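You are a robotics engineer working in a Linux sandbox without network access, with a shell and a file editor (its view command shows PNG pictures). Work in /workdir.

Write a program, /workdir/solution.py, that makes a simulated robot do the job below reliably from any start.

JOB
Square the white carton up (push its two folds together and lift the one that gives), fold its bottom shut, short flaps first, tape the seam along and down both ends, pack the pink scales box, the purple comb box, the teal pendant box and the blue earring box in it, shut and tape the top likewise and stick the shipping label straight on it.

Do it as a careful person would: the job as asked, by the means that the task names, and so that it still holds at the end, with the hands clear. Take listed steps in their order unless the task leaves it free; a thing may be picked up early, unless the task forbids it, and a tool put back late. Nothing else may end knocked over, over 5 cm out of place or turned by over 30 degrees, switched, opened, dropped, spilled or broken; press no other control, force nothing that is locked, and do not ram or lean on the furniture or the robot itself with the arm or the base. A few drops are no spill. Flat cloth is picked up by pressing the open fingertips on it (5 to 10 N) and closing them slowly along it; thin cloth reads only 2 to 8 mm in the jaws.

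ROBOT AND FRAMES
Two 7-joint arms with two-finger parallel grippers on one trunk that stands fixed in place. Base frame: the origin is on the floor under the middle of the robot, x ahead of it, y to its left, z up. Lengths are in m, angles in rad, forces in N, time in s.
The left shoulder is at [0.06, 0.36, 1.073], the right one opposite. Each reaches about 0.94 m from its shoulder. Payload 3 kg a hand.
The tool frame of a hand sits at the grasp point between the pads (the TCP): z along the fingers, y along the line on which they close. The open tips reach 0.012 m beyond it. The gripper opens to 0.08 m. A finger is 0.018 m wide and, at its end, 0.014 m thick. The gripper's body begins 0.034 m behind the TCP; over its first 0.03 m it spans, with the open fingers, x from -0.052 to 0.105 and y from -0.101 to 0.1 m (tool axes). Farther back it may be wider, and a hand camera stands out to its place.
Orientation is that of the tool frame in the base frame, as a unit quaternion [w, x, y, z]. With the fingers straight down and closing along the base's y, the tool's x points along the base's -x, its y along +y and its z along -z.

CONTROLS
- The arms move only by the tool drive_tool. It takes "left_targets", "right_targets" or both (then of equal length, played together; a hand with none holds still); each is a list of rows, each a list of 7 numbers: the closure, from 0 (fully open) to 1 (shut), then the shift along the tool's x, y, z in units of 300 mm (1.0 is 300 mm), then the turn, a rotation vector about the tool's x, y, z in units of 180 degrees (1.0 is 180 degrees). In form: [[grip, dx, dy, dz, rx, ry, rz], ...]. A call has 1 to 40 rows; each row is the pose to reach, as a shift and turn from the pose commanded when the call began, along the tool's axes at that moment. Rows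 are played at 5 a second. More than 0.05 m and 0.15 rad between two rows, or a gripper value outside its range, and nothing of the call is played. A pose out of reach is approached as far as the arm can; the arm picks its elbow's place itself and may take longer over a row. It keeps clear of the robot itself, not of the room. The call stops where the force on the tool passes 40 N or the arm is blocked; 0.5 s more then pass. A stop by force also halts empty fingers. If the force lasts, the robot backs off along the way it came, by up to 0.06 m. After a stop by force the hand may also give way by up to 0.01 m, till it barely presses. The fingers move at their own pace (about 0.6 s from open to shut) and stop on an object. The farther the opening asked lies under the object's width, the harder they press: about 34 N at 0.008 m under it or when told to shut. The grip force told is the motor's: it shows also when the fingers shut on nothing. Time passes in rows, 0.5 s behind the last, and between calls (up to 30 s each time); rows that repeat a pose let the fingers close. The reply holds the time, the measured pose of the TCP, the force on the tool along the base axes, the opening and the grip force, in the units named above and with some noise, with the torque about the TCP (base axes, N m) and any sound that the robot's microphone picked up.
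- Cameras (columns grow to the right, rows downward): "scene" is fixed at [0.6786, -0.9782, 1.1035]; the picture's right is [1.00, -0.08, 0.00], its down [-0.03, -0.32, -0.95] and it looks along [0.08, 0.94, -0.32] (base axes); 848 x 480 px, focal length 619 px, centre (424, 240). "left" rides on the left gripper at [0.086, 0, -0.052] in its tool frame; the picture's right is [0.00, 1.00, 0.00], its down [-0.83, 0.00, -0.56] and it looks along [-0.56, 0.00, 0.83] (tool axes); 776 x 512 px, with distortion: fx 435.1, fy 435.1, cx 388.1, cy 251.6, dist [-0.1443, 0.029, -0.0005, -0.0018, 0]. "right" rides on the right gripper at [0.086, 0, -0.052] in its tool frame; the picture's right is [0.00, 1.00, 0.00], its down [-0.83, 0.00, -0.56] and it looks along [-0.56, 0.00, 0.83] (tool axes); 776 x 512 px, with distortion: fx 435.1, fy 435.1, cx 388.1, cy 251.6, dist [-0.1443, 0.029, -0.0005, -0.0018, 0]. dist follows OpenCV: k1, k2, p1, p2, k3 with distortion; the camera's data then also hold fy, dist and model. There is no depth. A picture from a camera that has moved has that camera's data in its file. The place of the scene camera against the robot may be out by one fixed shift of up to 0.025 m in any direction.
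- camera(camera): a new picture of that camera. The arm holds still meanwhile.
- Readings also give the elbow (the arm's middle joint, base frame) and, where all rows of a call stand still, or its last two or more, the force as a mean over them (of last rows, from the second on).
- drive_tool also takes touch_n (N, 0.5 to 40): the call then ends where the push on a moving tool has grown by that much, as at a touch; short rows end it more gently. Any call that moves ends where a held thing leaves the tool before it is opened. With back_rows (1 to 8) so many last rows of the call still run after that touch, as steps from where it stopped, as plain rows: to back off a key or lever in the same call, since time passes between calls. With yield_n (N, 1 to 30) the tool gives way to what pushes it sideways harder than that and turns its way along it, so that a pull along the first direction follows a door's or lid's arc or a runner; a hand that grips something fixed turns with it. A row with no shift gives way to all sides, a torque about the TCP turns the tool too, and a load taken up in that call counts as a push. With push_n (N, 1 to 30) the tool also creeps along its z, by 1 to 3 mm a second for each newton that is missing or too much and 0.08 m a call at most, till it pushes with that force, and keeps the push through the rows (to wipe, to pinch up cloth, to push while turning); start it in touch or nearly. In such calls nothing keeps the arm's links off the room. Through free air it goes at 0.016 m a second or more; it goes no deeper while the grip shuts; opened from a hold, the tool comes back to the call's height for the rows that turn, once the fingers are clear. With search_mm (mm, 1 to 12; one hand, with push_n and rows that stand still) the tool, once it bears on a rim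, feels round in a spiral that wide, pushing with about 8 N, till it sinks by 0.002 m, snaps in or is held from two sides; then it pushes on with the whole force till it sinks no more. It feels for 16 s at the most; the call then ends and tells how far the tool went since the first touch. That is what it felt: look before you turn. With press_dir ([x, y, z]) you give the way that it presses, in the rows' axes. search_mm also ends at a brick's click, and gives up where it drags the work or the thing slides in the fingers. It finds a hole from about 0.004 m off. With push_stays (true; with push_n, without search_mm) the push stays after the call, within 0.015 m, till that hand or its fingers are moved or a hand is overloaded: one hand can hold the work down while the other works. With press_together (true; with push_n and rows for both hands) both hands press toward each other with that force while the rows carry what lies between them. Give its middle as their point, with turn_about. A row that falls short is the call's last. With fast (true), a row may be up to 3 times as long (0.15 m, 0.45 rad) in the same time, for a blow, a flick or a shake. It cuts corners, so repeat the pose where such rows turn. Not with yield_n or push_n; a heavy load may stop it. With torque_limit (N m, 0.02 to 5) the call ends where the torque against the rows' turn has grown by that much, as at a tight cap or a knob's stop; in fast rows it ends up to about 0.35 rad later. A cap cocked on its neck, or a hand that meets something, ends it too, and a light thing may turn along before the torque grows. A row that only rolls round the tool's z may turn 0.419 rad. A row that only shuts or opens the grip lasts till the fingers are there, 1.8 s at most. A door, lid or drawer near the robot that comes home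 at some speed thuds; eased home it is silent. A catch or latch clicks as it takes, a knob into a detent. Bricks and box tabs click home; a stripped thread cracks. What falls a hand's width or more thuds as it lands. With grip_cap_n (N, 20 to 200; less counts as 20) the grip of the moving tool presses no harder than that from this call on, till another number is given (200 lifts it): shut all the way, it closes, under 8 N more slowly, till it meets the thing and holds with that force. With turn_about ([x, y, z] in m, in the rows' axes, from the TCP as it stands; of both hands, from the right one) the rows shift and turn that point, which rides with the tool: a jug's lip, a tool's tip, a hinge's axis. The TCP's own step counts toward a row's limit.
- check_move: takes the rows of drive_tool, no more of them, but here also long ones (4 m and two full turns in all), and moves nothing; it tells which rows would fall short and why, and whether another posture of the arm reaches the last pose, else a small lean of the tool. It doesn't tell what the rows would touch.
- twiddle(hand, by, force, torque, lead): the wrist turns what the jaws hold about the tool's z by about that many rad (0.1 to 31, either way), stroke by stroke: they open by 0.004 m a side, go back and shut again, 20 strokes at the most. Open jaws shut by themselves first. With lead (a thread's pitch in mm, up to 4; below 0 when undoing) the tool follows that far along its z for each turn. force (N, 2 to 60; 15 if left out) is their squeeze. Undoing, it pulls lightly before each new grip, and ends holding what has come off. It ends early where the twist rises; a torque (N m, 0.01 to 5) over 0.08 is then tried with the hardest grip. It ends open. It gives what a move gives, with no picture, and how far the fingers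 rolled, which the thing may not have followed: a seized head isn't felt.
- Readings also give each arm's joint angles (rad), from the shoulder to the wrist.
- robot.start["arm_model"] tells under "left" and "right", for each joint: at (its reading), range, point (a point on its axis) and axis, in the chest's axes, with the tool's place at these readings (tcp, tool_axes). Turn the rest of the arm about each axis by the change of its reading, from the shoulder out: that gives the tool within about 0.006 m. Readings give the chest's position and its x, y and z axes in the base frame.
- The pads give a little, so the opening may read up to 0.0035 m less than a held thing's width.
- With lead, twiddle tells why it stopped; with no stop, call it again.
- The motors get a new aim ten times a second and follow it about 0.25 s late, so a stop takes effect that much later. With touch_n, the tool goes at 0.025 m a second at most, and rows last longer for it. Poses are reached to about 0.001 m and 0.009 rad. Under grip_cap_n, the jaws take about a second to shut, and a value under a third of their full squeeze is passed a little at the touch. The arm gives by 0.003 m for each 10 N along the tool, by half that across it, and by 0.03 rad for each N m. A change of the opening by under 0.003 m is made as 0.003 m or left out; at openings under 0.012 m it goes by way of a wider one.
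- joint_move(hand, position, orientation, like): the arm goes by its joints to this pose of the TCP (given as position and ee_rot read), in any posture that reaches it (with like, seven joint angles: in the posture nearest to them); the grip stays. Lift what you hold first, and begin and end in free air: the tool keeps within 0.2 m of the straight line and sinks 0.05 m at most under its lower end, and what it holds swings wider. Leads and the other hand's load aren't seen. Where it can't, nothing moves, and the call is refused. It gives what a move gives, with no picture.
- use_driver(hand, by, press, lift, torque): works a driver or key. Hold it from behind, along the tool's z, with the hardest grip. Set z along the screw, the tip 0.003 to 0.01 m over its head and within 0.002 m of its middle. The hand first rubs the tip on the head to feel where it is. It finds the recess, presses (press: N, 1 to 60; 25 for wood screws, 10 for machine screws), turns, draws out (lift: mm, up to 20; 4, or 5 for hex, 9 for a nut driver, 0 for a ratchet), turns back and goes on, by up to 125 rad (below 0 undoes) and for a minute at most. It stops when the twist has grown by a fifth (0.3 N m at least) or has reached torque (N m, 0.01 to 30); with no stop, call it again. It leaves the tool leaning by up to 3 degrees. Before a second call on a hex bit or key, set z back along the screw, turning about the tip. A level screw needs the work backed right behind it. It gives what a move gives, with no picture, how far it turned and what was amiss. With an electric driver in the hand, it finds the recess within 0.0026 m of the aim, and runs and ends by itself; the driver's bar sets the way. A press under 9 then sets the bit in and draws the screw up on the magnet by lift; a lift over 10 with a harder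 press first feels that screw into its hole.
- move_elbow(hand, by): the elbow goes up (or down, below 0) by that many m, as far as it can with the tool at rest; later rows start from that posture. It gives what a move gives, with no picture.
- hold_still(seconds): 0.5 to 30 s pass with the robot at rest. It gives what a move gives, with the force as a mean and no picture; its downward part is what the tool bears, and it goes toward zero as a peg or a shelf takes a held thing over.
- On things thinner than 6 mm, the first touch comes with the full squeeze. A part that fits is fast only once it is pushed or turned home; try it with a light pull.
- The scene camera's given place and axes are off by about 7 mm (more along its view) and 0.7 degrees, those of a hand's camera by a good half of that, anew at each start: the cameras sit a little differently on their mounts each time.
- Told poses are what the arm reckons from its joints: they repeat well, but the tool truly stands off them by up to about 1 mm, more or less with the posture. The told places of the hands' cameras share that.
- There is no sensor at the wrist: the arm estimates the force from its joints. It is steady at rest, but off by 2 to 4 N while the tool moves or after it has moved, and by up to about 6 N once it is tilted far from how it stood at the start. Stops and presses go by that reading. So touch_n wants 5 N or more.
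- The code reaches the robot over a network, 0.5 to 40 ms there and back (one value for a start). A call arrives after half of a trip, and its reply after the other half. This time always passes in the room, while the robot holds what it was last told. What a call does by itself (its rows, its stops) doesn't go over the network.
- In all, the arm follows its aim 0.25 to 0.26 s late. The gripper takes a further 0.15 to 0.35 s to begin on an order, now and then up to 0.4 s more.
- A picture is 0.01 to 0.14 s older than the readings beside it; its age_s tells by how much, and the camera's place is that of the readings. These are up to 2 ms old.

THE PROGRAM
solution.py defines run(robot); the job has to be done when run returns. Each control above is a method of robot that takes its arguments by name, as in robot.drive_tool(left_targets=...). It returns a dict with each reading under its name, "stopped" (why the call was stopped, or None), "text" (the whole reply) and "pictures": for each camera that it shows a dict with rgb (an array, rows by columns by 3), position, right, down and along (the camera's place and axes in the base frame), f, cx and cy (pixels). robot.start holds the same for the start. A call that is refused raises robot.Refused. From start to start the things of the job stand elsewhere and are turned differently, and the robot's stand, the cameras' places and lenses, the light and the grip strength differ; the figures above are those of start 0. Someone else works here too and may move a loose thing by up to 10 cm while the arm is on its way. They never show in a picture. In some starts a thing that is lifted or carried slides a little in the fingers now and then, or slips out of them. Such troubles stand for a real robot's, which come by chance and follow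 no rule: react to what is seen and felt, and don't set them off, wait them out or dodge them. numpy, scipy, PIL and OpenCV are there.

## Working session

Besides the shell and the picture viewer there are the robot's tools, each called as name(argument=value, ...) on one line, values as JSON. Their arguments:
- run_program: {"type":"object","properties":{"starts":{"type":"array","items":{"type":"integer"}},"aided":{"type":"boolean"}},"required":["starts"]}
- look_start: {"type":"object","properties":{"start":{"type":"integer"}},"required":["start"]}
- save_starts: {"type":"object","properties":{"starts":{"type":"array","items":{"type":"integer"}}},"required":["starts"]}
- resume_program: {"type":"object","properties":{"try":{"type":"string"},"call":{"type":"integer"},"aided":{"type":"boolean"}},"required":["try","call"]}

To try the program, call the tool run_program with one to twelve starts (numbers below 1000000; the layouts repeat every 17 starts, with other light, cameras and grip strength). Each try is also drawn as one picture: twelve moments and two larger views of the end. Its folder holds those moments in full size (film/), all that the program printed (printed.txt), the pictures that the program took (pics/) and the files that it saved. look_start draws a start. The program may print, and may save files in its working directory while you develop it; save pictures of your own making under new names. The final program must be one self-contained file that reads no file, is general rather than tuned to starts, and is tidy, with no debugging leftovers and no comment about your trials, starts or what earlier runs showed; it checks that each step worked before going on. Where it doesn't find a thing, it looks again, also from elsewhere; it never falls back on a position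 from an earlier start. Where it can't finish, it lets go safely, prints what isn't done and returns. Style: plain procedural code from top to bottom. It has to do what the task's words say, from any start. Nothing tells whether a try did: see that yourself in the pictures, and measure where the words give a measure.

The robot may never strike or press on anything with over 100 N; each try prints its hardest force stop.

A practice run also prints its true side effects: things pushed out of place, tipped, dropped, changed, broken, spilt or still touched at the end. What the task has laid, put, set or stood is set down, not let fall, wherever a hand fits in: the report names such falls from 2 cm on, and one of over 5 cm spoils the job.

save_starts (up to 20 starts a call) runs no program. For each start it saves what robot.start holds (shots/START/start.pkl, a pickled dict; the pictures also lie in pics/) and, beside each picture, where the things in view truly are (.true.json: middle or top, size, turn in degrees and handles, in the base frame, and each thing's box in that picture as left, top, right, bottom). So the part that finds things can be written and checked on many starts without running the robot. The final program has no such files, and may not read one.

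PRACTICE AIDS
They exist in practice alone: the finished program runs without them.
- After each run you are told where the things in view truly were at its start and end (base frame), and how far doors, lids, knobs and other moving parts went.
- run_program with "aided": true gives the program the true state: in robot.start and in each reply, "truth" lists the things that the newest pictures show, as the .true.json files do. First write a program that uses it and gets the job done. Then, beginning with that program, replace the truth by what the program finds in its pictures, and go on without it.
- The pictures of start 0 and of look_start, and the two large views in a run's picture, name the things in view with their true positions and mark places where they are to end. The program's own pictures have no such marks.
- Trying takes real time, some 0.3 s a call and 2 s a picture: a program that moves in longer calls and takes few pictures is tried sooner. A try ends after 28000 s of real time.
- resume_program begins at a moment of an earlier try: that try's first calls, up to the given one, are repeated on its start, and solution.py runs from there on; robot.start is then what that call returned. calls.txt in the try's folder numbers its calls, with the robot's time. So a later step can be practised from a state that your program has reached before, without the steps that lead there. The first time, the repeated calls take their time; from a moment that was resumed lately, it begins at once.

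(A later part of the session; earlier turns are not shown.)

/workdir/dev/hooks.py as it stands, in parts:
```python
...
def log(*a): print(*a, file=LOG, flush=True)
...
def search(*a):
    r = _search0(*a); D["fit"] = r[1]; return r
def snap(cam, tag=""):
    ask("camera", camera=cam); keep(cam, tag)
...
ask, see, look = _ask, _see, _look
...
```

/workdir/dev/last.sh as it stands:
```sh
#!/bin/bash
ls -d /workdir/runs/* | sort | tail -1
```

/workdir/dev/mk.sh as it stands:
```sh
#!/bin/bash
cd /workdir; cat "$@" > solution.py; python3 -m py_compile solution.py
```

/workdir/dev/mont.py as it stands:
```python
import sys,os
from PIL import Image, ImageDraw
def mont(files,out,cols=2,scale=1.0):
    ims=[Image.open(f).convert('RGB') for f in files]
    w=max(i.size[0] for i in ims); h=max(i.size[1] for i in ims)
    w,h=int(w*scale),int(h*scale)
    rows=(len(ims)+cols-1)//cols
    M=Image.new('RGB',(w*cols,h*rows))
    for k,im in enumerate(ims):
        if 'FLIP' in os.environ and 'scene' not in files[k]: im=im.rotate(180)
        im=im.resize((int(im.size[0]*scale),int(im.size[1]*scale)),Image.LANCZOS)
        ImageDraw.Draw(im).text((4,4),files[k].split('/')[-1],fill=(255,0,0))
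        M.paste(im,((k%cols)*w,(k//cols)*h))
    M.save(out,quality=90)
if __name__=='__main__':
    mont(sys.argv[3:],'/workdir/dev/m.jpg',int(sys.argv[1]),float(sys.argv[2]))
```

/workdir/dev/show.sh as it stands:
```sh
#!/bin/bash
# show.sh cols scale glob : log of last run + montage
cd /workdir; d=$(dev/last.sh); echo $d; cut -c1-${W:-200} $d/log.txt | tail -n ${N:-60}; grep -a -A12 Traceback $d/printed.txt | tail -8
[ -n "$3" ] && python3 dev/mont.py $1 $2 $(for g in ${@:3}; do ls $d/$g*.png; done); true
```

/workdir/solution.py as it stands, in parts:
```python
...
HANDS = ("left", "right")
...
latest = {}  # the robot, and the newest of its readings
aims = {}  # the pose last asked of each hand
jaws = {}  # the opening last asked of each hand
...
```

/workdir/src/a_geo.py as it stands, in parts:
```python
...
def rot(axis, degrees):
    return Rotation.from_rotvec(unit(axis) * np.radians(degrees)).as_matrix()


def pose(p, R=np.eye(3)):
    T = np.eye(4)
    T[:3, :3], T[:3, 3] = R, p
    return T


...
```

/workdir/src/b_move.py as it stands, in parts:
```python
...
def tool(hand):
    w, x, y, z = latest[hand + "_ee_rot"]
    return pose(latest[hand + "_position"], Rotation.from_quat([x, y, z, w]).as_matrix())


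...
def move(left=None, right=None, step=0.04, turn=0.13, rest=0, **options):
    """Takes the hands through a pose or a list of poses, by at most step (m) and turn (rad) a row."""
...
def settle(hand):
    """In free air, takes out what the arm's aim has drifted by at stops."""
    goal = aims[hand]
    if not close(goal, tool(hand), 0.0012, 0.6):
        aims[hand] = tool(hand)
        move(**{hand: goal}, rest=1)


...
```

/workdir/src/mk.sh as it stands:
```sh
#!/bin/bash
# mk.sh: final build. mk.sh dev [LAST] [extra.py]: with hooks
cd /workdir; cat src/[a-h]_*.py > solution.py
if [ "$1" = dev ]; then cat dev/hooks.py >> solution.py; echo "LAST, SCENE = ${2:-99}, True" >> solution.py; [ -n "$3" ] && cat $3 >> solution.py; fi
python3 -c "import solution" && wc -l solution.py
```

```bash
cd /workdir && cat > dev/x.py <<'E'
def run(robot):
    latest.update(robot.start, robot=robot)
    for hand in HANDS: aims[hand] = tool(hand)
    jaws.update(left=0.064, right=0); aims["left"][2,3] -= 0.003
    def show():
        g = D["T"].get("teal tape gun"); log("       ", np.round(latest["right_contact_force"],1), latest["right_wrist_torque"], latest["right_grip_force"], latest["right_grip_width"], g and {k: v for k, v in g.items() if k in ("centre","handles","tilt","yaw")})
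    ask("hold_still", seconds=0.5); show(); snap("scene", "a"); log(D["T"].get("teal tape gun"))
    T = aims["right"]
    for d in np.arange(0.012, 0.034, 0.002):
        move(right=pose(-d*X) @ T, step=0.004, rest=2); show()
        if "rip" in sounds: break
    snap("scene", "b"); snap("right", "b")
    for z in (0.01, 0.02, 0.03, 0.045):
        move(right=pose([-d, 0, z]) @ T, step=0.004, rest=2); show()
    snap("scene", "c")
E
src/mk.sh dev 99 dev/x.py
```

```text
1309 solution.py
```

resume_program(try="059_start8", call=146, aided=true)

```text
start 8: the program ran to its end; ended at 333 s after 20 calls; force stops 0; side effects: parcel back bottom is still touched; parcel front bottom is still touched; parcel gun is still touched; picture: runs/060_start8/film.png
truly, at the start (base frame, m): white carton middle [0.718, -0.184, 0.742], turned -95.0 degrees; pink scales box middle [0.653, 0.148, 0.756], turned -100.0 degrees; white carton inside top [0.673, -0.18, 0.828], turned -95.0 degrees; purple comb box middle [0.625, 0.032, 0.752], turned 15.0 degrees; teal pendant box middle [0.729, 0.29, 0.754], turned 44.0 degrees; blue earring box middle [0.768, 0.16, 0.755], turned -94.0 degrees; shipping label middle [0.75, 0.044, 0.815], turned -97.0 degrees; label feeder middle [0.775, 0.041, 0.777], turned -97.0 degrees; white carton left bottom flap middle [0.631, -0.141, 0.749], turned to 0.0 degrees (shut 90.0, open 0.0); white carton front bottom flap middle [0.624, -0.175, 0.742], turned to 0.0 degrees (shut 90.0, open 0.0); white carton back bottom flap middle [0.609, -0.345, 0.752], turned to 0.0 degrees (shut 90.0, open 0.0); white carton right bottom flap middle [0.61, -0.38, 0.745], turned to -0.0 degrees (shut 90.0, open 0.0); white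 carton left wall middle [0.721, -0.149, 0.749], turned to 2.0 degrees (shut 90.0, open 0.0); white carton back wall middle [0.703, -0.353, 0.752], turned to 178.0 degrees (shut 90.0, open 0.0); white carton right wall middle [0.7, -0.388, 0.745], turned to 2.0 degrees (shut 90.0, open 0.0)
truly, at the end (base frame, m): white carton middle [0.641, -0.054, 0.876], turned -179.0 degrees; pink scales box middle [0.653, 0.148, 0.756], turned -100.0 degrees; white carton inside top [0.643, -0.14, 0.921], turned -179.0 degrees; purple comb box middle [0.625, 0.032, 0.752], turned 15.0 degrees; teal pendant box middle [0.729, 0.29, 0.754], turned 44.0 degrees; blue earring box middle [0.768, 0.16, 0.755], turned -94.0 degrees; shipping label middle [0.75, 0.044, 0.815], turned -97.0 degrees; white carton right bottom flap middle [0.565, -0.142, 0.923], turned to 89.7 degrees (shut 90.0, open 0.0); teal tape gun middle [0.805, -0.139, 1.067], turned -1.0 degrees; white carton back bottom flap middle [0.646, -0.184, 0.928], turned to 88.6 degrees (shut 90.0, open 0.0); white carton front bottom flap middle [0.642, -0.097, 0.928], turned to 88.9 degrees (shut 90.0, open 0.0); white carton right wall middle [0.522, -0.144, 0.876], turned to 90.5 degrees (shut 90.0, open 0.0); white carton back wall middle [0.647, -0.227, 0.876], turned to 89.5 degrees (shut 90.0, open 0.0); white carton left bottom flap middle [0.722, -0.139, 0.923], turned to 89.7 degrees (shut 90.0, open 0.0); white carton right top flap middle [0.522, -0.144, 0.787], turned to 0.0 degrees (shut 90.0, open 0.0); white carton back top flap middle [0.647, -0.227, 0.783], turned to 0.6 degrees (shut 90.0, open 0.0)
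truly, parts that move: white carton left bottom flap turns from 90 (shut) to 0 (open) degrees: 0 at the start, 0 to 161.2 on the way, 89.7 at the end; white carton front bottom flap turns from 90 (shut) to 0 (open) degrees: 0 at the start, 0 to 90.3 on the way, 88.9 at the end; white carton back bottom flap turns from 90 (shut) to 0 (open) degrees: 0 at the start, -0.1 to 90.3 on the way, 88.6 at the end; white carton right bottom flap turns from 90 (shut) to 0 (open) degrees: -0 at the start, -0 to 158 on the way, 89.7 at the end; white carton left wall turns from 90 (shut) to 0 (open) degrees: 2 at the start, 2 to 134.3 on the way, 90.5 at the end; white carton back wall turns from 90 (shut) to 0 (open) degrees: 178 at the start, 45.7 to 178 on the way, 89.5 at the end; white carton right wall turns from 90 (shut) to 0 (open) degrees: 2 at the start, 2 to 134.3 on the way, 90.5 at the end; white carton right top flap turns from 90 (shut) to 0 (open) degrees: -0 at the start, -0 to -0 on the way, 0 at the end
```

```bash
cd /workdir && N=70 W=260 dev/show.sh 2 1 'v00'
```

```text
/workdir/runs/060_start8
1 t314 :0 l[577, -144, 945] F[0, -2, 10] w63 e8,124 r[811, -143, 1070] F[0, 1, -5] w22 e-36,123
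     = C[.641 -.053 .876] y-178.0 t90 Bb=88 fb=89 lb=90 rb=90; pink[.653 .148 .756] y-100.0 t0; purple[.625 .032 .752] y15.0 t0; teal[.729 .29 .754] y44.0 t0; blue[.768 .16 .755] y-94.0 t0; gun[.832 -.139 1.02] y-4.0 t90; label[.75 .044 .815] y-97.0 t0
        [ 0.1  0.7 -4.6] [0.01, 0.21, 0.32] 21.4 0.0221 {'centre': [0.832, -0.139, 1.02], 'yaw': -4.0, 'tilt': 90, 'handles': [[0.808, -0.139, 1.112]]}
   pic v001_scene_a
{'name': 'teal tape gun', 'centre': [0.832, -0.139, 1.02], 'size': [0.307, 0.125, 0.058], 'yaw': -4.0, 'tilt': 90, 'foot_top_z': [0.863, 1.178], 'handles': [[0.808, -0.139, 1.112]]}
3 t315 :0 r[799, -143, 1070] F[1, 1, -5] w22 e-37,124
     = gun[.82 -.139 1.02] y-4.0 t90
        [ 1.   1.  -4.8] [0.18, 0.25, 0.26] 22.0 0.0221 {'centre': [0.82, -0.139, 1.02], 'yaw': -4.0, 'tilt': 90, 'handles': [[0.796, -0.139, 1.112]]}
4 t316 :0 r[797, -143, 1071] F[2, 1, -5] w22 e-36,125
     = gun[.819 -.139 1.021] y-3.0 t90
        [ 2.5  0.6 -5.2] [0.15, 0.05, 0.28] 22.2 0.0221 {'centre': [0.819, -0.139, 1.021], 'yaw': -3.0, 'tilt': 90, 'handles': [[0.794, -0.139, 1.112]]}
5 t318 :0 r[796, -143, 1071] F[3, 1, -5] w22 e-36,125
     = gun[.818 -.139 1.021] y-3.0 t90
        [ 3.3  0.9 -5.1] [0.07, -0.18, 0.39] 22.1 0.0221 {'centre': [0.818, -0.139, 1.021], 'yaw': -3.0, 'tilt': 90, 'handles': [[0.792, -0.139, 1.113]]}
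6 t319 :0 r[794, -143, 1072] F[4, 1, -6] w22 e-36,125
     = gun[.816 -.139 1.022] y-2.0 t90
        [ 3.9  0.8 -6. ] [0.21, -0.29, 0.33] 22.3 0.0221 {'centre': [0.816, -0.139, 1.022], 'yaw': -2.0, 'tilt': 90, 'handles': [[0.79, -0.139, 1.113]]}
7 t320 :0 r[792, -143, 1071] F[4, 1, -6] w22 e-36,125
     = gun[.815 -.139 1.022] y-2.0 t90
        [ 4.3  0.8 -5.8] [0.4, -0.37, 0.38] 22.3 0.0221 {'centre': [0.815, -0.139, 1.022], 'yaw': -2.0, 'tilt': 90, 'handles': [[0.787, -0.139, 1.113]]}
8 t321 :0 r[790, -143, 1070] F[4, 1, -6] w22 e-36,125
     = gun[.813 -.139 1.021] y-2.0 t90
        [ 4.4  1.1 -5.5] [0.4, -0.4, 0.41] 21.5 0.0224 {'centre': [0.813, -0.139, 1.021], 'yaw': -2.0, 'tilt': 90, 'handles': [[0.785, -0.139, 1.112]]}
9 t322 :0 r[788, -143, 1071] F[4, 1, -6] w22 e-36,126
     = gun[.812 -.139 1.022] y-2.0 t90
        [ 4.4  1.  -5.5] [0.33, -0.36, 0.44] 22.3 0.0224 {'centre': [0.812, -0.139, 1.022], 'yaw': -2.0, 'tilt': 90, 'handles': [[0.783, -0.139, 1.112]]}
10 t323 :0 r[786, -143, 1071] F[5, 1, -5] w22 e-36,126
     = C[.641 -.054 .876] y-178.0 t90 Bb=88 fb=89 lb=90 rb=90; gun[.81 -.139 1.022] y-1.0 t90
        [ 5.1  1.3 -5.3] [0.31, -0.36, 0.43] 22.4 0.0224 {'centre': [0.81, -0.139, 1.022], 'yaw': -1.0, 'tilt': 90, 'handles': [[0.78, -0.139, 1.112]]}
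11 t324 :0 r[784, -143, 1071] F[5, 2, -5] w23 e-36,126
     = gun[.809 -.139 1.022] y-1.0 t90
        [ 5.1  1.9 -4.9] [0.26, -0.42, 0.43] 21.5 0.0228 {'centre': [0.809, -0.139, 1.022], 'yaw': -1.0, 'tilt': 90, 'handles': [[0.778, -0.14, 1.112]]}
12 t326 :0 r[782, -143, 1071] F[5, 2, -5] w23 e-36,126
     = C[.641 -.054 .876] y-178.0 t90 Bb=88 fb=89 lb=90 lw=90 rb=90; gun[.807 -.139 1.022] y-1.0 t89
        [ 5.   1.8 -4.8] [0.22, -0.48, 0.42] 21.5 0.0231 {'centre': [0.807, -0.139, 1.022], 'yaw': -1.0, 'tilt': 89, 'handles': [[0.776, -0.139, 1.112]]}
13 t327 :0 r[780, -143, 1070] F[6, 2, -6] w23 e-36,126
     = C[.641 -.054 .876] y-179.0 t90 Bb=88 fb=89 lb=90 lw=90 rb=90; gun[.805 -.139 1.022] y-1.0 t90
        [ 5.6  2.3 -5.7] [0.27, -0.42, 0.43] 22.2 0.0231 {'centre': [0.805, -0.139, 1.022], 'yaw': -1.0, 'tilt': 90, 'handles': [[0.773, -0.14, 1.111]]}
   pic v002_scene_b
   pic v003_right_b
16 t328 :0 r[780, -143, 1081] F[5, 2, -6] w23 e-36,127 heard: rip
     = C[.641 -.054 .876] y-179.0 t90 Bb=88 fb=89 lb=90 rb=90; gun[.805 -.139 1.032] y-2.0 t89
        [ 5.3  1.6 -6.1] [0.1, -0.3, 0.3] 22.3 0.0234 {'centre': [0.805, -0.139, 1.032], 'yaw': -2.0, 'tilt': 89, 'handles': [[0.773, -0.139, 1.121]]}
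17 t330 :0 r[780, -143, 1090] F[5, 1, -6] w23 e-36,127
     = gun[.805 -.139 1.041] y-2.0 t89
        [ 5.   1.2 -5.5] [0.13, -0.37, 0.32] 22.0 0.0234 {'centre': [0.805, -0.139, 1.041], 'yaw': -2.0, 'tilt': 89, 'handles': [[0.773, -0.139, 1.131]]}
18 t331 :0 r[779, -143, 1100] F[5, 2, -5] w23 e-36,127 heard: rip
     = C[.641 -.054 .876] y-179.0 t90 Bb=89 fb=89 lb=90 rb=90; gun[.805 -.139 1.052] y-1.0 t89
        [ 4.6  2.2 -4.7] [0.04, -0.24, 0.23] 21.8 0.0234 {'centre': [0.805, -0.139, 1.052], 'yaw': -1.0, 'tilt': 89, 'handles': [[0.772, -0.139, 1.141]]}
19 t333 :0 r[779, -144, 1116] F[5, 2, -6] w23 e-36,128 heard: rip
     = gun[.805 -.139 1.067] y-1.0 t89
        [ 5.1  1.8 -5.5] [0.08, -0.23, 0.28] 21.8 0.0234 {'centre': [0.805, -0.139, 1.067], 'yaw': -1.0, 'tilt': 89, 'handles': [[0.772, -0.14, 1.156]]}
   pic v004_scene_c
```

View /workdir/dev/m.jpg

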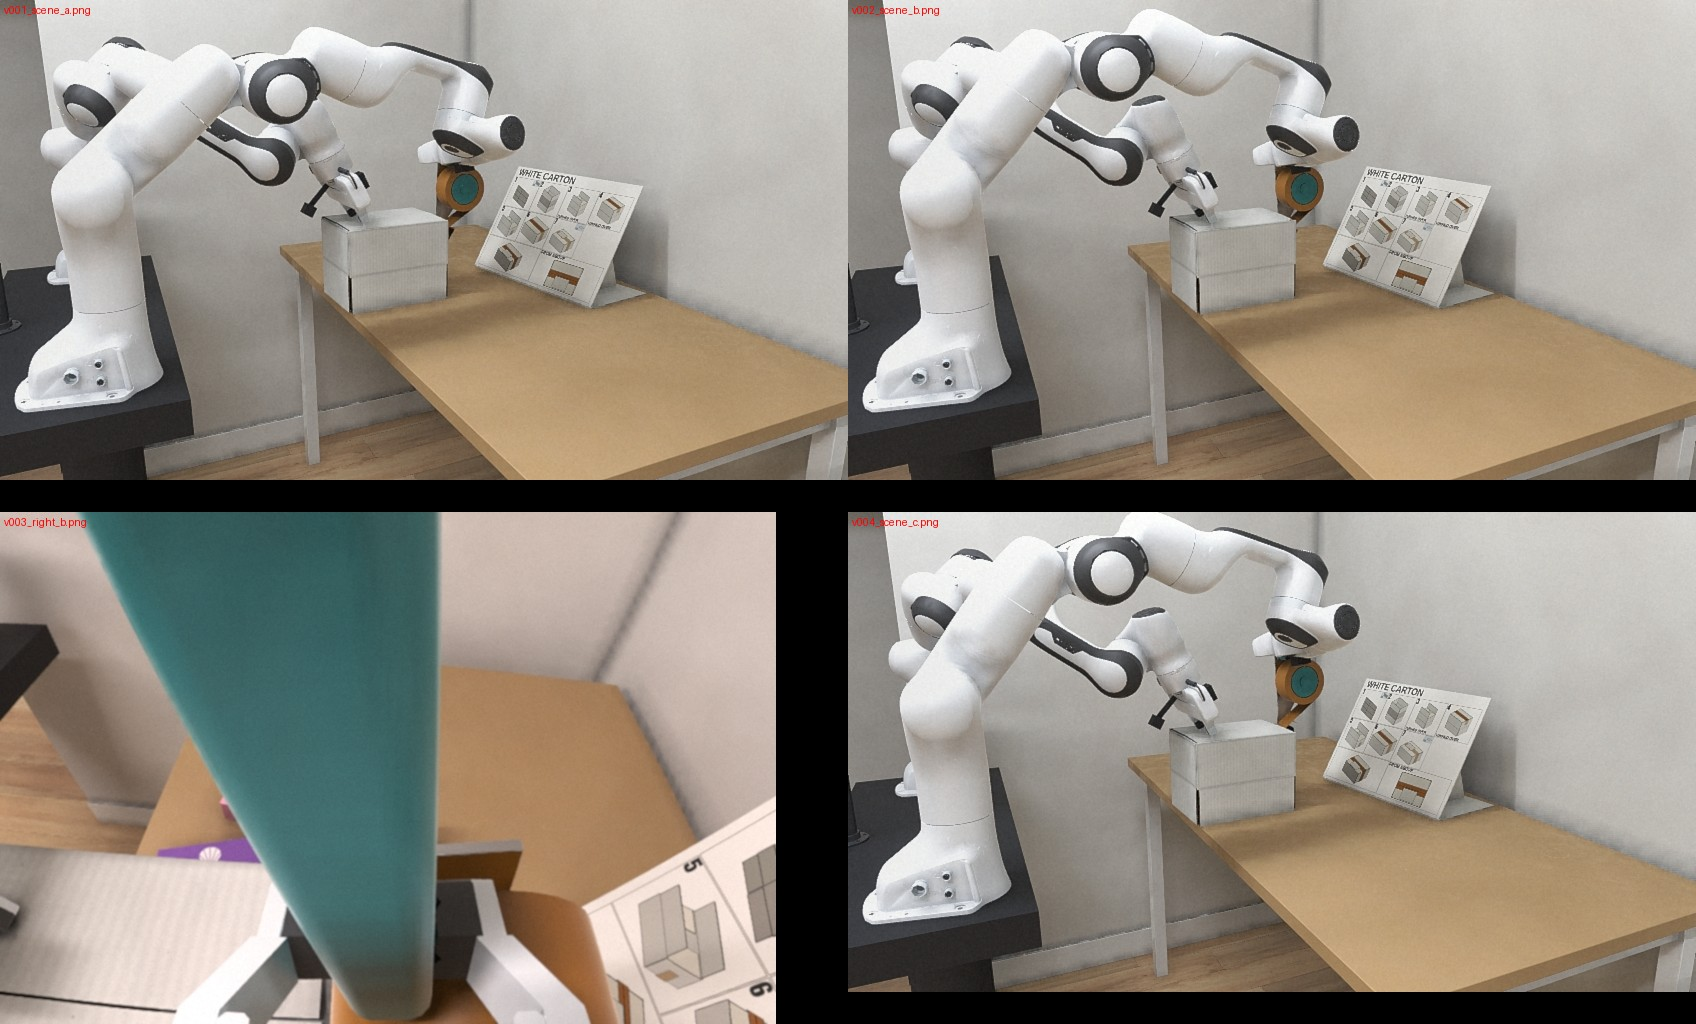

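```bash
cd /workdir && python3 - <<'E'
s=open('dev/x.py').read()
s=s.replace('''    T = aims["right"]
''','''    P = np.array([0.789, -0.142, 0.877]); T = pose(P) @ pose([0, 0, 0], rot(Y, -14)) @ pose(-P) @ aims["right"]
    move(right=T, rest=2); settle("right"); show()
''')
open('dev/x.py','w').write(s)
E
src/mk.sh dev 99 dev/x.py
```

```text
1310 solution.py
```

resume_program(try="059_start8", call=146, aided=true)

```text
start 8: the program ran to its end; ended at 334 s after 21 calls; force stops 0; side effects: parcel back bottom is still touched; parcel front bottom is still touched; parcel gun is still touched; picture: runs/061_start8/film.png
truly, at the start (base frame, m): white carton middle [0.718, -0.184, 0.742], turned -95.0 degrees; pink scales box middle [0.653, 0.148, 0.756], turned -100.0 degrees; white carton inside top [0.673, -0.18, 0.828], turned -95.0 degrees; purple comb box middle [0.625, 0.032, 0.752], turned 15.0 degrees; teal pendant box middle [0.729, 0.29, 0.754], turned 44.0 degrees; blue earring box middle [0.768, 0.16, 0.755], turned -94.0 degrees; shipping label middle [0.75, 0.044, 0.815], turned -97.0 degrees; label feeder middle [0.775, 0.041, 0.777], turned -97.0 degrees; white carton left bottom flap middle [0.631, -0.141, 0.749], turned to 0.0 degrees (shut 90.0, open 0.0); white carton front bottom flap middle [0.624, -0.175, 0.742], turned to 0.0 degrees (shut 90.0, open 0.0); white carton back bottom flap middle [0.609, -0.345, 0.752], turned to 0.0 degrees (shut 90.0, open 0.0); white carton right bottom flap middle [0.61, -0.38, 0.745], turned to -0.0 degrees (shut 90.0, open 0.0); white carton left wall middle [0.721, -0.149, 0.749], turned to 2.0 degrees (shut 90.0, open 0.0); white carton back wall middle [0.703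, -0.353, 0.752], turned to 178.0 degrees (shut 90.0, open 0.0); white carton right wall middle [0.7, -0.388, 0.745], turned to 2.0 degrees (shut 90.0, open 0.0)
truly, at the end (base frame, m): white carton middle [0.639, -0.054, 0.876], turned -178.0 degrees; pink scales box middle [0.653, 0.148, 0.756], turned -100.0 degrees; white carton inside top [0.642, -0.14, 0.921], turned -178.0 degrees; purple comb box middle [0.625, 0.032, 0.752], turned 15.0 degrees; shipping label middle [0.75, 0.044, 0.815], turned -97.0 degrees; white carton right bottom flap middle [0.564, -0.142, 0.923], turned to 89.7 degrees (shut 90.0, open 0.0); teal tape gun middle [0.769, -0.139, 1.073], turned -3.0 degrees; white carton back bottom flap middle [0.645, -0.184, 0.928], turned to 88.5 degrees (shut 90.0, open 0.0); white carton front bottom flap middle [0.641, -0.097, 0.928], turned to 88.8 degrees (shut 90.0, open 0.0); white carton right wall middle [0.521, -0.144, 0.876], turned to 90.4 degrees (shut 90.0, open 0.0); white carton back wall middle [0.646, -0.227, 0.876], turned to 89.6 degrees (shut 90.0, open 0.0); white carton left bottom flap middle [0.721, -0.138, 0.923], turned to 89.7 degrees (shut 90.0, open 0.0); white carton right top flap middle [0.521, -0.144, 0.787], turned to 0.0 degrees (shut 90.0, open 0.0); white carton back top flap middle [0.646, -0.227, 0.783], turned to 0.9 degrees (shut 90.0, open 0.0); white carton left wall middle [0.765, -0.137, 0.876], turned to 90.4 degrees (shut 90.0, open 0.0); white carton left top flap middle [0.765, -0.137, 0.787], turned to 0.1 degrees (shut 90.0, open 0.0)
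truly, parts that move: white carton left bottom flap turns from 90 (shut) to 0 (open) degrees: 0 at the start, 0 to 89.7 on the way, 89.7 at the end; white carton front bottom flap turns from 90 (shut) to 0 (open) degrees: 0 at the start, 0 to 88.8 on the way, 88.8 at the end; white carton back bottom flap turns from 90 (shut) to 0 (open) degrees: 0 at the start, 0 to 88.5 on the way, 88.5 at the end; white carton right bottom flap turns from 90 (shut) to 0 (open) degrees: -0 at the start, -0 to 89.7 on the way, 89.7 at the end; white carton left wall turns from 90 (shut) to 0 (open) degrees: 2 at the start, 2 to 90.5 on the way, 90.4 at the end; white carton back wall turns from 90 (shut) to 0 (open) degrees: 178 at the start, 89.5 to 178 on the way, 89.6 at the end; white carton right wall turns from 90 (shut) to 0 (open) degrees: 2 at the start, 2 to 90.5 on the way, 90.4 at the end; white carton right top flap turns from 90 (shut) to 0 (open) degrees: 0 at the start, 0 to 0 on the way, 0 at the end
```

```bash
cd /workdir && N=70 W=200 dev/show.sh 2 1 'v00' | grep -v "^     ="
```

```text
/workdir/runs/061_start8
1 t314 :0 l[577, -144, 945] F[0, -2, 10] w63 e8,124 r[811, -143, 1070] F[0, 1, -5] w22 e-36,123
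        [ 0.1  0.7 -4.6] [0.01, 0.21, 0.32] 21.4 0.0221 {'centre': [0.832, -0.139, 1.02], 'yaw': -4.0, 'tilt': 90, 'handles': [[0.808, -0.139, 1.112]]}
   pic v001_scene_a
{'name': 'teal tape gun', 'centre': [0.832, -0.139, 1.02], 'size': [0.307, 0.125, 0.058], 'yaw': -4.0, 'tilt': 90, 'foot_top_z': [0.863, 1.178], 'handles': [[0.808, -0.139, 1.112]]}
3 t315 :0 r[764, -143, 1070] F[1, 2, -4] w22 e-36,129
        [ 1.1  1.6 -3.8] [-0.01, 0.42, 0.39] 22.0 0.0221 {'centre': [0.796, -0.14, 1.026], 'yaw': -2.0, 'tilt': 89, 'handles': [[0.751, -0.139, 1.11]]}
4 t317 :0 r[752, -143, 1071] F[3, 1, -4] w22 e-36,130
        [ 3.1  0.7 -3.7] [0.18, 0.1, 0.29] 22.2 0.0221 {'centre': [0.785, -0.139, 1.027], 'yaw': -1.0, 'tilt': 89, 'handles': [[0.739, -0.139, 1.11]]}
5 t318 :0 r[751, -143, 1070] F[5, 1, -3] w22 e-36,130
        [ 4.8  1.1 -3.1] [0.2, -0.22, 0.31] 21.8 0.0221 {'centre': [0.784, -0.139, 1.027], 'yaw': -1.0, 'tilt': 89, 'handles': [[0.737, -0.139, 1.11]]}
6 t319 :0 r[748, -143, 1071] F[6, 2, -4] w22 e-36,130
        [ 6.   2.  -4.3] [0.24, -0.29, 0.23] 22.3 0.0221 {'centre': [0.783, -0.14, 1.028], 'yaw': -1.0, 'tilt': 89, 'handles': [[0.735, -0.14, 1.11]]}
7 t320 :0 r[747, -143, 1071] F[6, 2, -4] w22 e-36,130
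        [ 6.3  1.8 -4.1] [0.2, -0.38, 0.26] 22.2 0.0221 {'centre': [0.781, -0.139, 1.028], 'yaw': -1.0, 'tilt': 89, 'handles': [[0.733, -0.139, 1.11]]}
8 t321 :0 r[745, -143, 1070] F[6, 2, -4] w22 e-36,130
        [ 6.3  1.5 -4.5] [0.29, -0.44, 0.25] 21.7 0.0224 {'centre': [0.78, -0.139, 1.028], 'yaw': -1.0, 'tilt': 89, 'handles': [[0.73, -0.139, 1.109]]}
9 t322 :0 r[743, -143, 1070] F[7, 2, -4] w22 e-36,130
        [ 6.6  1.8 -4. ] [0.34, -0.42, 0.26] 22.1 0.0224 {'centre': [0.779, -0.14, 1.028], 'yaw': -1.0, 'tilt': 89, 'handles': [[0.728, -0.139, 1.109]]}
10 t324 :0 r[741, -143, 1070] F[7, 1, -5] w23 e-36,130
        [ 6.8  1.4 -4.9] [0.36, -0.46, 0.31] 21.8 0.0228 {'centre': [0.777, -0.139, 1.029], 'yaw': -1.0, 'tilt': 89, 'handles': [[0.725, -0.139, 1.109]]}
11 t325 :0 r[739, -143, 1070] F[7, 1, -5] w23 e-36,131
        [ 7.3  1.3 -5. ] [0.36, -0.45, 0.37] 22.1 0.0231 {'centre': [0.776, -0.139, 1.029], 'yaw': -1.0, 'tilt': 89, 'handles': [[0.723, -0.139, 1.108]]}
12 t326 :0 r[737, -143, 1071] F[7, 2, -6] w23 e-36,131
        [ 7.   1.9 -5.7] [0.38, -0.51, 0.3] 22.5 0.0234 {'centre': [0.774, -0.139, 1.03], 'yaw': -1.0, 'tilt': 89, 'handles': [[0.72, -0.139, 1.108]]}
13 t327 :0 r[735, -143, 1070] F[7, 2, -5] w23 e-36,131
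        [ 6.9  1.9 -5.3] [0.41, -0.59, 0.29] 22.0 0.0234 {'centre': [0.773, -0.139, 1.03], 'yaw': -2.0, 'tilt': 89, 'handles': [[0.718, -0.138, 1.108]]}
14 t328 :0 r[734, -143, 1070] F[8, 2, -5] w24 e-36,131
        [ 7.5  2.3 -4.8] [0.37, -0.55, 0.26] 22.0 0.0238 {'centre': [0.772, -0.139, 1.03], 'yaw': -2.0, 'tilt': 89, 'handles': [[0.716, -0.139, 1.107]]}
   pic v002_scene_b
   pic v003_right_b
17 t330 :0 r[732, -142, 1080] F[4, 1, -5] w24 e-36,131
        [ 3.7  1.1 -5. ] [0.14, -0.14, 0.17] 22.0 0.0238 {'centre': [0.77, -0.139, 1.039], 'yaw': -2.0, 'tilt': 88, 'handles': [[0.715, -0.138, 1.117]]}
18 t331 :0 r[732, -143, 1090] F[3, 2, -5] w23 e-36,132
        [ 3.4  2.4 -4.8] [0.14, 0.03, 0.1] 21.5 0.0234 {'centre': [0.769, -0.139, 1.048], 'yaw': -2.0, 'tilt': 88, 'handles': [[0.715, -0.138, 1.127]]}
19 t333 :0 r[732, -143, 1100] F[4, 1, -6] w23 e-36,132
        [ 4.   1.2 -5.6] [0.14, -0.1, 0.3] 21.9 0.0234 {'centre': [0.769, -0.139, 1.058], 'yaw': -3.0, 'tilt': 88, 'handles': [[0.715, -0.138, 1.137]]}
20 t334 :0 r[732, -142, 1115] F[3, 0, -5] w23 e-36,132
        [ 3.   0.4 -4.7] [0.06, -0.07, 0.27] 22.1 0.0234 {'centre': [0.769, -0.139, 1.073], 'yaw': -3.0, 'tilt': 88, 'handles': [[0.716, -0.138, 1.152]]}
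   pic v004_scene_c
```

```bash
cd /workdir && python3 - <<'E'
import cv2,numpy as np
ims=[cv2.resize(cv2.imread(f)[140:270,400:510],None,fx=4,fy=4,interpolation=cv2.INTER_CUBIC) for f in ('runs/060_start8/v001_scene_a.png','runs/060_start8/v002_scene_b.png','runs/061_start8/v002_scene_b.png','runs/061_start8/v004_scene_c.png')]
import glob
f=sorted(glob.glob('runs/059_start8/v*right_hover.png'))[0]; print(f)
g=cv2.imread(sorted(glob.glob('runs/059_start8/v*right_locate.png'))[0]); g=cv2.resize(g,None,fx=1.13,fy=1.13)
h=cv2.resize(cv2.imread(f),None,fx=1.13,fy=1.13)
top=np.hstack(ims); bot=np.hstack([g,h]); bot=np.pad(bot,((0,0),(0,top.shape[1]-bot.shape[1]),(0,0)))
cv2.imwrite('dev/m.jpg',np.vstack([top,bot]))
E
```

```text
runs/059_start8/v015_right_hover.png
```

View /workdir/dev/m.jpg

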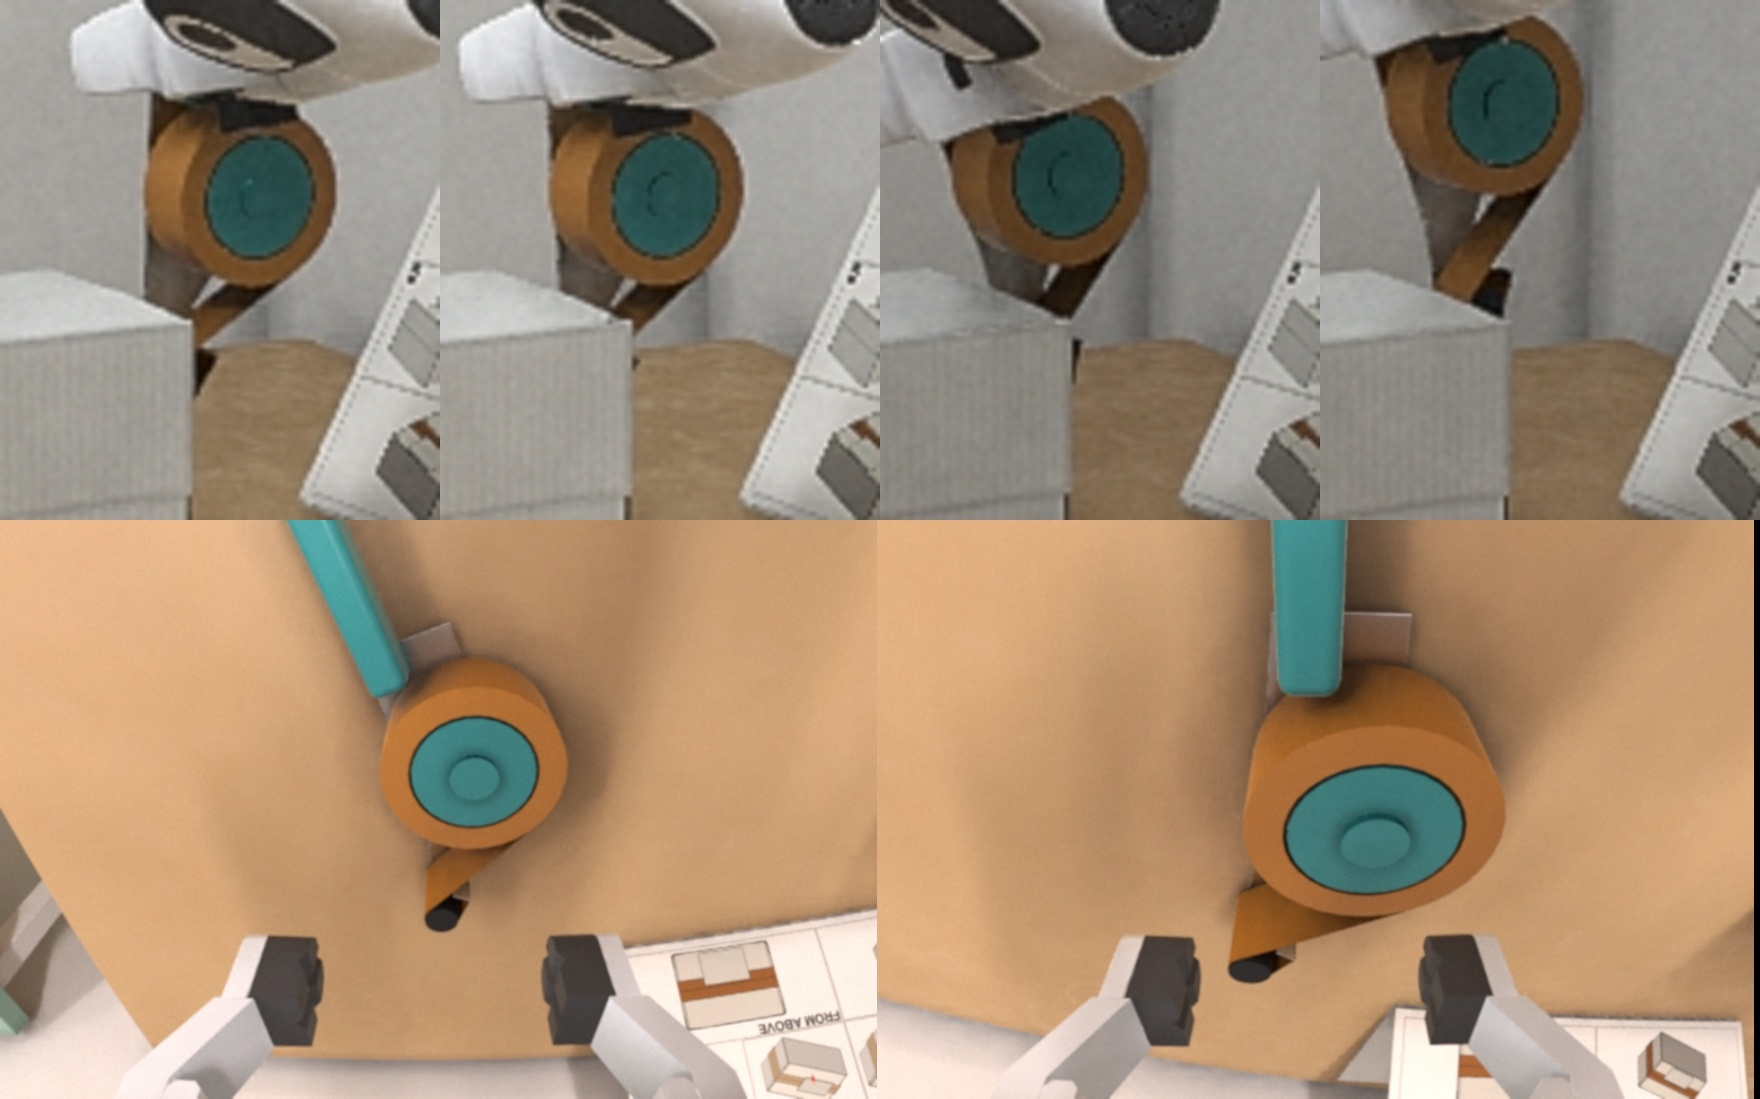

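```bash
cd /workdir && cat > dev/x.py <<'E'
def run(robot):
    latest.update(robot.start, robot=robot)
    for hand in HANDS: aims[hand] = tool(hand)
    jaws.update(left=0.064, right=0); aims["left"][2,3] -= 0.003
    def show(tag):
        log("      S", tag, latest["right_contact_force"][0], "N %.1f" % ((free - latest["right_wrist_torque"][1]) / 0.19), latest["right_grip_width"], sounds)
        return "rip" in sounds
    T0 = aims["right"]; P = np.array([0.789, -0.142, 0.877])
    for dz, da in ((0, -4), (0.01, -4), (0.01, 0), (0.025, 4)):
        T = pose(P + dz * Z) @ pose([0, 0, 0], rot(Y, -da)) @ pose(-P) @ T0
        move(right=T, rest=2); settle("right"); free = latest["right_wrist_torque"][1]
        for d in np.arange(0.012, 0.0225, 0.002):
            move(right=pose(-d*X) @ T, step=0.004, rest=2)
            if show("dz %.3f da %d d %.3f" % (dz, da, d)): return
        move(right=pose([-d, 0, 0.004]) @ T, step=0.004, rest=2)
        if show("up"): return
        move(right=T, step=0.004)
E
src/mk.sh dev 99 dev/x.py
```

```text
1311 solution.py
```

resume_program(try="059_start8", call=146, aided=false)

```text
start 8: the program ran to its end; ended at 358 s after 37 calls; force stops 0; side effects: parcel back bottom is still touched; parcel front bottom is still touched; parcel gun is still touched; picture: runs/062_start8/film.png
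truly, at the start (base frame, m): white carton middle [0.718, -0.184, 0.742], turned -95.0 degrees; pink scales box middle [0.653, 0.148, 0.756], turned -100.0 degrees; white carton inside top [0.673, -0.18, 0.828], turned -95.0 degrees; purple comb box middle [0.625, 0.032, 0.752], turned 15.0 degrees; teal pendant box middle [0.729, 0.29, 0.754], turned 44.0 degrees; blue earring box middle [0.768, 0.16, 0.755], turned -94.0 degrees; shipping label middle [0.75, 0.044, 0.815], turned -97.0 degrees; label feeder middle [0.775, 0.041, 0.777], turned -97.0 degrees; white carton left bottom flap middle [0.631, -0.141, 0.749], turned to 0.0 degrees (shut 90.0, open 0.0); white carton front bottom flap middle [0.624, -0.175, 0.742], turned to 0.0 degrees (shut 90.0, open 0.0); white carton back bottom flap middle [0.609, -0.345, 0.752], turned to 0.0 degrees (shut 90.0, open 0.0); white carton right bottom flap middle [0.61, -0.38, 0.745], turned to -0.0 degrees (shut 90.0, open 0.0); white carton left wall middle [0.721, -0.149, 0.749], turned to 2.0 degrees (shut 90.0, open 0.0); white carton back wall middle [0.703, -0.353, 0.752], turned to 178.0 degrees (shut 90.0, open 0.0); white carton right wall middle [0.7, -0.388, 0.745], turned to 2.0 degrees (shut 90.0, open 0.0)
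truly, at the end (base frame, m): white carton middle [0.641, -0.054, 0.876], turned -179.0 degrees; pink scales box middle [0.653, 0.148, 0.756], turned -100.0 degrees; white carton inside top [0.643, -0.141, 0.921], turned -179.0 degrees; purple comb box middle [0.625, 0.032, 0.752], turned 15.0 degrees; shipping label middle [0.75, 0.044, 0.815], turned -97.0 degrees; white carton right bottom flap middle [0.565, -0.142, 0.923], turned to 89.7 degrees (shut 90.0, open 0.0); teal tape gun middle [0.822, -0.138, 1.045], turned -2.0 degrees; white carton back bottom flap middle [0.646, -0.184, 0.928], turned to 88.5 degrees (shut 90.0, open 0.0); white carton front bottom flap middle [0.642, -0.097, 0.928], turned to 88.8 degrees (shut 90.0, open 0.0); white carton right wall middle [0.522, -0.144, 0.876], turned to 90.5 degrees (shut 90.0, open 0.0); white carton back wall middle [0.647, -0.227, 0.876], turned to 89.5 degrees (shut 90.0, open 0.0); white carton left bottom flap middle [0.722, -0.139, 0.923], turned to 89.7 degrees (shut 90.0, open 0.0); white carton right top flap middle [0.522, -0.144, 0.787], turned to 0.0 degrees (shut 90.0, open 0.0); white carton back top flap middle [0.647, -0.227, 0.783], turned to 0.7 degrees (shut 90.0, open 0.0); white carton left wall middle [0.766, -0.138, 0.876], turned to 90.5 degrees (shut 90.0, open 0.0); white carton left top flap middle [0.766, -0.138, 0.787], turned to 0.1 degrees (shut 90.0, open 0.0)
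truly, parts that move: white carton left bottom flap turns from 90 (shut) to 0 (open) degrees: 0 at the start, 0 to 89.7 on the way, 89.7 at the end; white carton front bottom flap turns from 90 (shut) to 0 (open) degrees: 0 at the start, 0 to 88.8 on the way, 88.8 at the end; white carton back bottom flap turns from 90 (shut) to 0 (open) degrees: 0 at the start, 0 to 88.6 on the way, 88.5 at the end; white carton right bottom flap turns from 90 (shut) to 0 (open) degrees: -0 at the start, -0 to 89.7 on the way, 89.7 at the end; white carton left wall turns from 90 (shut) to 0 (open) degrees: 2 at the start, 2 to 90.5 on the way, 90.5 at the end; white carton back wall turns from 90 (shut) to 0 (open) degrees: 178 at the start, 89.5 to 178 on the way, 89.5 at the end; white carton right wall turns from 90 (shut) to 0 (open) degrees: 2 at the start, 2 to 90.5 on the way, 90.5 at the end; white carton right top flap turns from 90 (shut) to 0 (open) degrees: 0 at the start, 0 to 0 on the way, 0 at the end
```

```bash
cd /workdir && N=170 W=200 dev/show.sh | grep "  S "
```

```text
      S dz 0.000 da -4 d 0.012 0.9 N 0.0 0.0221 []
      S dz 0.000 da -4 d 0.014 2.8 N 1.2 0.0221 []
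      S dz 0.000 da -4 d 0.016 3.3 N 2.5 0.0221 []
      S dz 0.000 da -4 d 0.018 4.3 N 3.0 0.0221 []
      S dz 0.000 da -4 d 0.020 4.4 N 2.8 0.0221 []
      S dz 0.000 da -4 d 0.022 4.5 N 3.1 0.0224 []
      S up 4.1 N 3.2 0.0224 []
      S dz 0.010 da -4 d 0.012 0.7 N -0.3 0.0221 []
      S dz 0.010 da -4 d 0.014 2.3 N 1.2 0.0221 []
      S dz 0.010 da -4 d 0.016 4.0 N 1.9 0.0221 []
      S dz 0.010 da -4 d 0.018 4.8 N 2.5 0.0221 []
      S dz 0.010 da -4 d 0.020 5.0 N 2.7 0.0221 []
      S dz 0.010 da -4 d 0.022 5.8 N 3.2 0.0224 []
      S up 4.5 N 3.2 0.0224 []
      S dz 0.010 da 0 d 0.012 0.8 N 0.7 0.0221 []
      S dz 0.010 da 0 d 0.014 2.5 N 1.4 0.0221 []
      S dz 0.010 da 0 d 0.016 4.0 N 3.2 0.0221 []
      S dz 0.010 da 0 d 0.018 4.8 N 3.3 0.0221 []
      S dz 0.010 da 0 d 0.020 5.4 N 3.3 0.0221 []
      S dz 0.010 da 0 d 0.022 5.6 N 3.7 0.0224 []
      S up 4.9 N 3.6 0.0224 []
      S dz 0.025 da 4 d 0.012 2.0 N -0.8 0.0221 []
      S dz 0.025 da 4 d 0.014 2.4 N -1.0 0.0221 []
      S dz 0.025 da 4 d 0.016 3.7 N 0.7 0.0221 []
      S dz 0.025 da 4 d 0.018 5.0 N 1.9 0.0221 []
      S dz 0.025 da 4 d 0.020 5.1 N 2.2 0.0221 []
      S dz 0.025 da 4 d 0.022 5.1 N 2.9 0.0221 []
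      S up 4.4 N 2.7 0.0221 []
```

```bash
cd /workdir && for d in runs/05[1-9]_*; do grep -v "pic v\|^     =" $d/log.txt | python3 -c "
import sys,re
L=sys.stdin.read().split('\n'); out=[]
for i,l in enumerate(L):
    if re.search(r'(lay_tape/roll|lay_tape/settle)',l) and 'bear/' in L[i+1] and not any('bear/' in k for k in L[max(0,i-6):i]) and not any('lay_tape:' in k for k in L[max(0,i-8):i]):
        s=[]
        for k in L[i:i+12]:
            m=re.search(r'r\[(\d+), (-?\d+), (\d+)\] F\[(-?\d+),',k)
            if not m: continue
            s.append('%s:%s%s'%(m[1],m[4],'*'*k.count('rip')))
            if k is not L[i] and 'bear/' not in k: break
        out.append(' '.join(s))
for o in out: print('$d',o)
"; done; grep -a -o "grip_force[^,]*" runs/059_start0/v02*json | head -2
```

```text
runs/059_start0 813:-2 799:0 798:1* 796:1 795:1 792:4 793:0**
runs/059_start0 808:-4 795:-1* 793:1 792:2 791:-1**
runs/059_start3 810:0 797:4 795:5 794:3
runs/059_start6 812:-1 798:3 797:4 796:0
runs/059_start6 812:-1 798:0 796:4* 795:4 795:1*
runs/059_start8 811:0 797:2 796:4 794:4 792:5 791:3
runs/059_start8 810:0 797:2 796:4 793:4 792:4 790:4 788:5 788:4
```

```bash
cd /workdir && python3 - <<'E'
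s=open('dev/x.py').read()
s=s.replace("for dz, da in ((0, -4), (0.01, -4), (0.01, 0), (0.025, 4)):","for dz, da in ((0.005, -3), (0.005, 3), (0.005, -6), (0.005, 6)):").replace("rot(Y, -da)","rot(Z, da) @ rot(Y, 2)").replace("np.arange(0.012, 0.0225, 0.002)","np.arange(0.010, 0.0205, 0.002)")
open('dev/x.py','w').write(s)
E
src/mk.sh dev 99 dev/x.py
```

```text
1311 solution.py
```

resume_program(try="059_start8", call=146)

```text
start 8: the program ran to its end; ended at 359 s after 37 calls; force stops 0; side effects: parcel back bottom is still touched; parcel front bottom is still touched; parcel gun is still touched; picture: runs/063_start8/film.png
truly, at the start (base frame, m): white carton middle [0.718, -0.184, 0.742], turned -95.0 degrees; pink scales box middle [0.653, 0.148, 0.756], turned -100.0 degrees; white carton inside top [0.673, -0.18, 0.828], turned -95.0 degrees; purple comb box middle [0.625, 0.032, 0.752], turned 15.0 degrees; teal pendant box middle [0.729, 0.29, 0.754], turned 44.0 degrees; blue earring box middle [0.768, 0.16, 0.755], turned -94.0 degrees; shipping label middle [0.75, 0.044, 0.815], turned -97.0 degrees; label feeder middle [0.775, 0.041, 0.777], turned -97.0 degrees; white carton left bottom flap middle [0.631, -0.141, 0.749], turned to 0.0 degrees (shut 90.0, open 0.0); white carton front bottom flap middle [0.624, -0.175, 0.742], turned to 0.0 degrees (shut 90.0, open 0.0); white carton back bottom flap middle [0.609, -0.345, 0.752], turned to 0.0 degrees (shut 90.0, open 0.0); white carton right bottom flap middle [0.61, -0.38, 0.745], turned to -0.0 degrees (shut 90.0, open 0.0); white carton left wall middle [0.721, -0.149, 0.749], turned to 2.0 degrees (shut 90.0, open 0.0); white carton back wall middle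 [0.703, -0.353, 0.752], turned to 178.0 degrees (shut 90.0, open 0.0); white carton right wall middle [0.7, -0.388, 0.745], turned to 2.0 degrees (shut 90.0, open 0.0)
truly, at the end (base frame, m): white carton middle [0.641, -0.054, 0.876], turned -178.0 degrees; pink scales box middle [0.653, 0.148, 0.756], turned -100.0 degrees; white carton inside top [0.643, -0.14, 0.921], turned -178.0 degrees; purple comb box middle [0.625, 0.032, 0.752], turned 15.0 degrees; shipping label middle [0.75, 0.044, 0.815], turned -97.0 degrees; white carton right bottom flap middle [0.565, -0.142, 0.923], turned to 89.7 degrees (shut 90.0, open 0.0); teal tape gun middle [0.836, -0.135, 1.021], turned -13.0 degrees; white carton back bottom flap middle [0.646, -0.184, 0.928], turned to 88.4 degrees (shut 90.0, open 0.0); white carton front bottom flap middle [0.642, -0.097, 0.928], turned to 88.7 degrees (shut 90.0, open 0.0); white carton right wall middle [0.522, -0.144, 0.876], turned to 90.5 degrees (shut 90.0, open 0.0); white carton back wall middle [0.647, -0.227, 0.876], turned to 89.5 degrees (shut 90.0, open 0.0); white carton left bottom flap middle [0.722, -0.139, 0.923], turned to 89.7 degrees (shut 90.0, open 0.0); white carton right top flap middle [0.522, -0.144, 0.787], turned to 0.0 degrees (shut 90.0, open 0.0); white carton back top flap middle [0.647, -0.227, 0.783], turned to 0.6 degrees (shut 90.0, open 0.0); white carton left wall middle [0.766, -0.137, 0.876], turned to 90.5 degrees (shut 90.0, open 0.0); white carton left top flap middle [0.766, -0.137, 0.787], turned to 0.1 degrees (shut 90.0, open 0.0)
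truly, parts that move: white carton left bottom flap turns from 90 (shut) to 0 (open) degrees: 0 at the start, 0 to 89.7 on the way, 89.7 at the end; white carton front bottom flap turns from 90 (shut) to 0 (open) degrees: 0 at the start, 0 to 88.8 on the way, 88.7 at the end; white carton back bottom flap turns from 90 (shut) to 0 (open) degrees: 0 at the start, 0 to 88.5 on the way, 88.4 at the end; white carton right bottom flap turns from 90 (shut) to 0 (open) degrees: -0 at the start, -0 to 89.7 on the way, 89.7 at the end; white carton left wall turns from 90 (shut) to 0 (open) degrees: 2 at the start, 2 to 90.5 on the way, 90.5 at the end; white carton back wall turns from 90 (shut) to 0 (open) degrees: 178 at the start, 89.5 to 178 on the way, 89.5 at the end; white carton right wall turns from 90 (shut) to 0 (open) degrees: 2 at the start, 2 to 90.5 on the way, 90.5 at the end; white carton right top flap turns from 90 (shut) to 0 (open) degrees: 0 at the start, 0 to 0 on the way, 0 at the end
```

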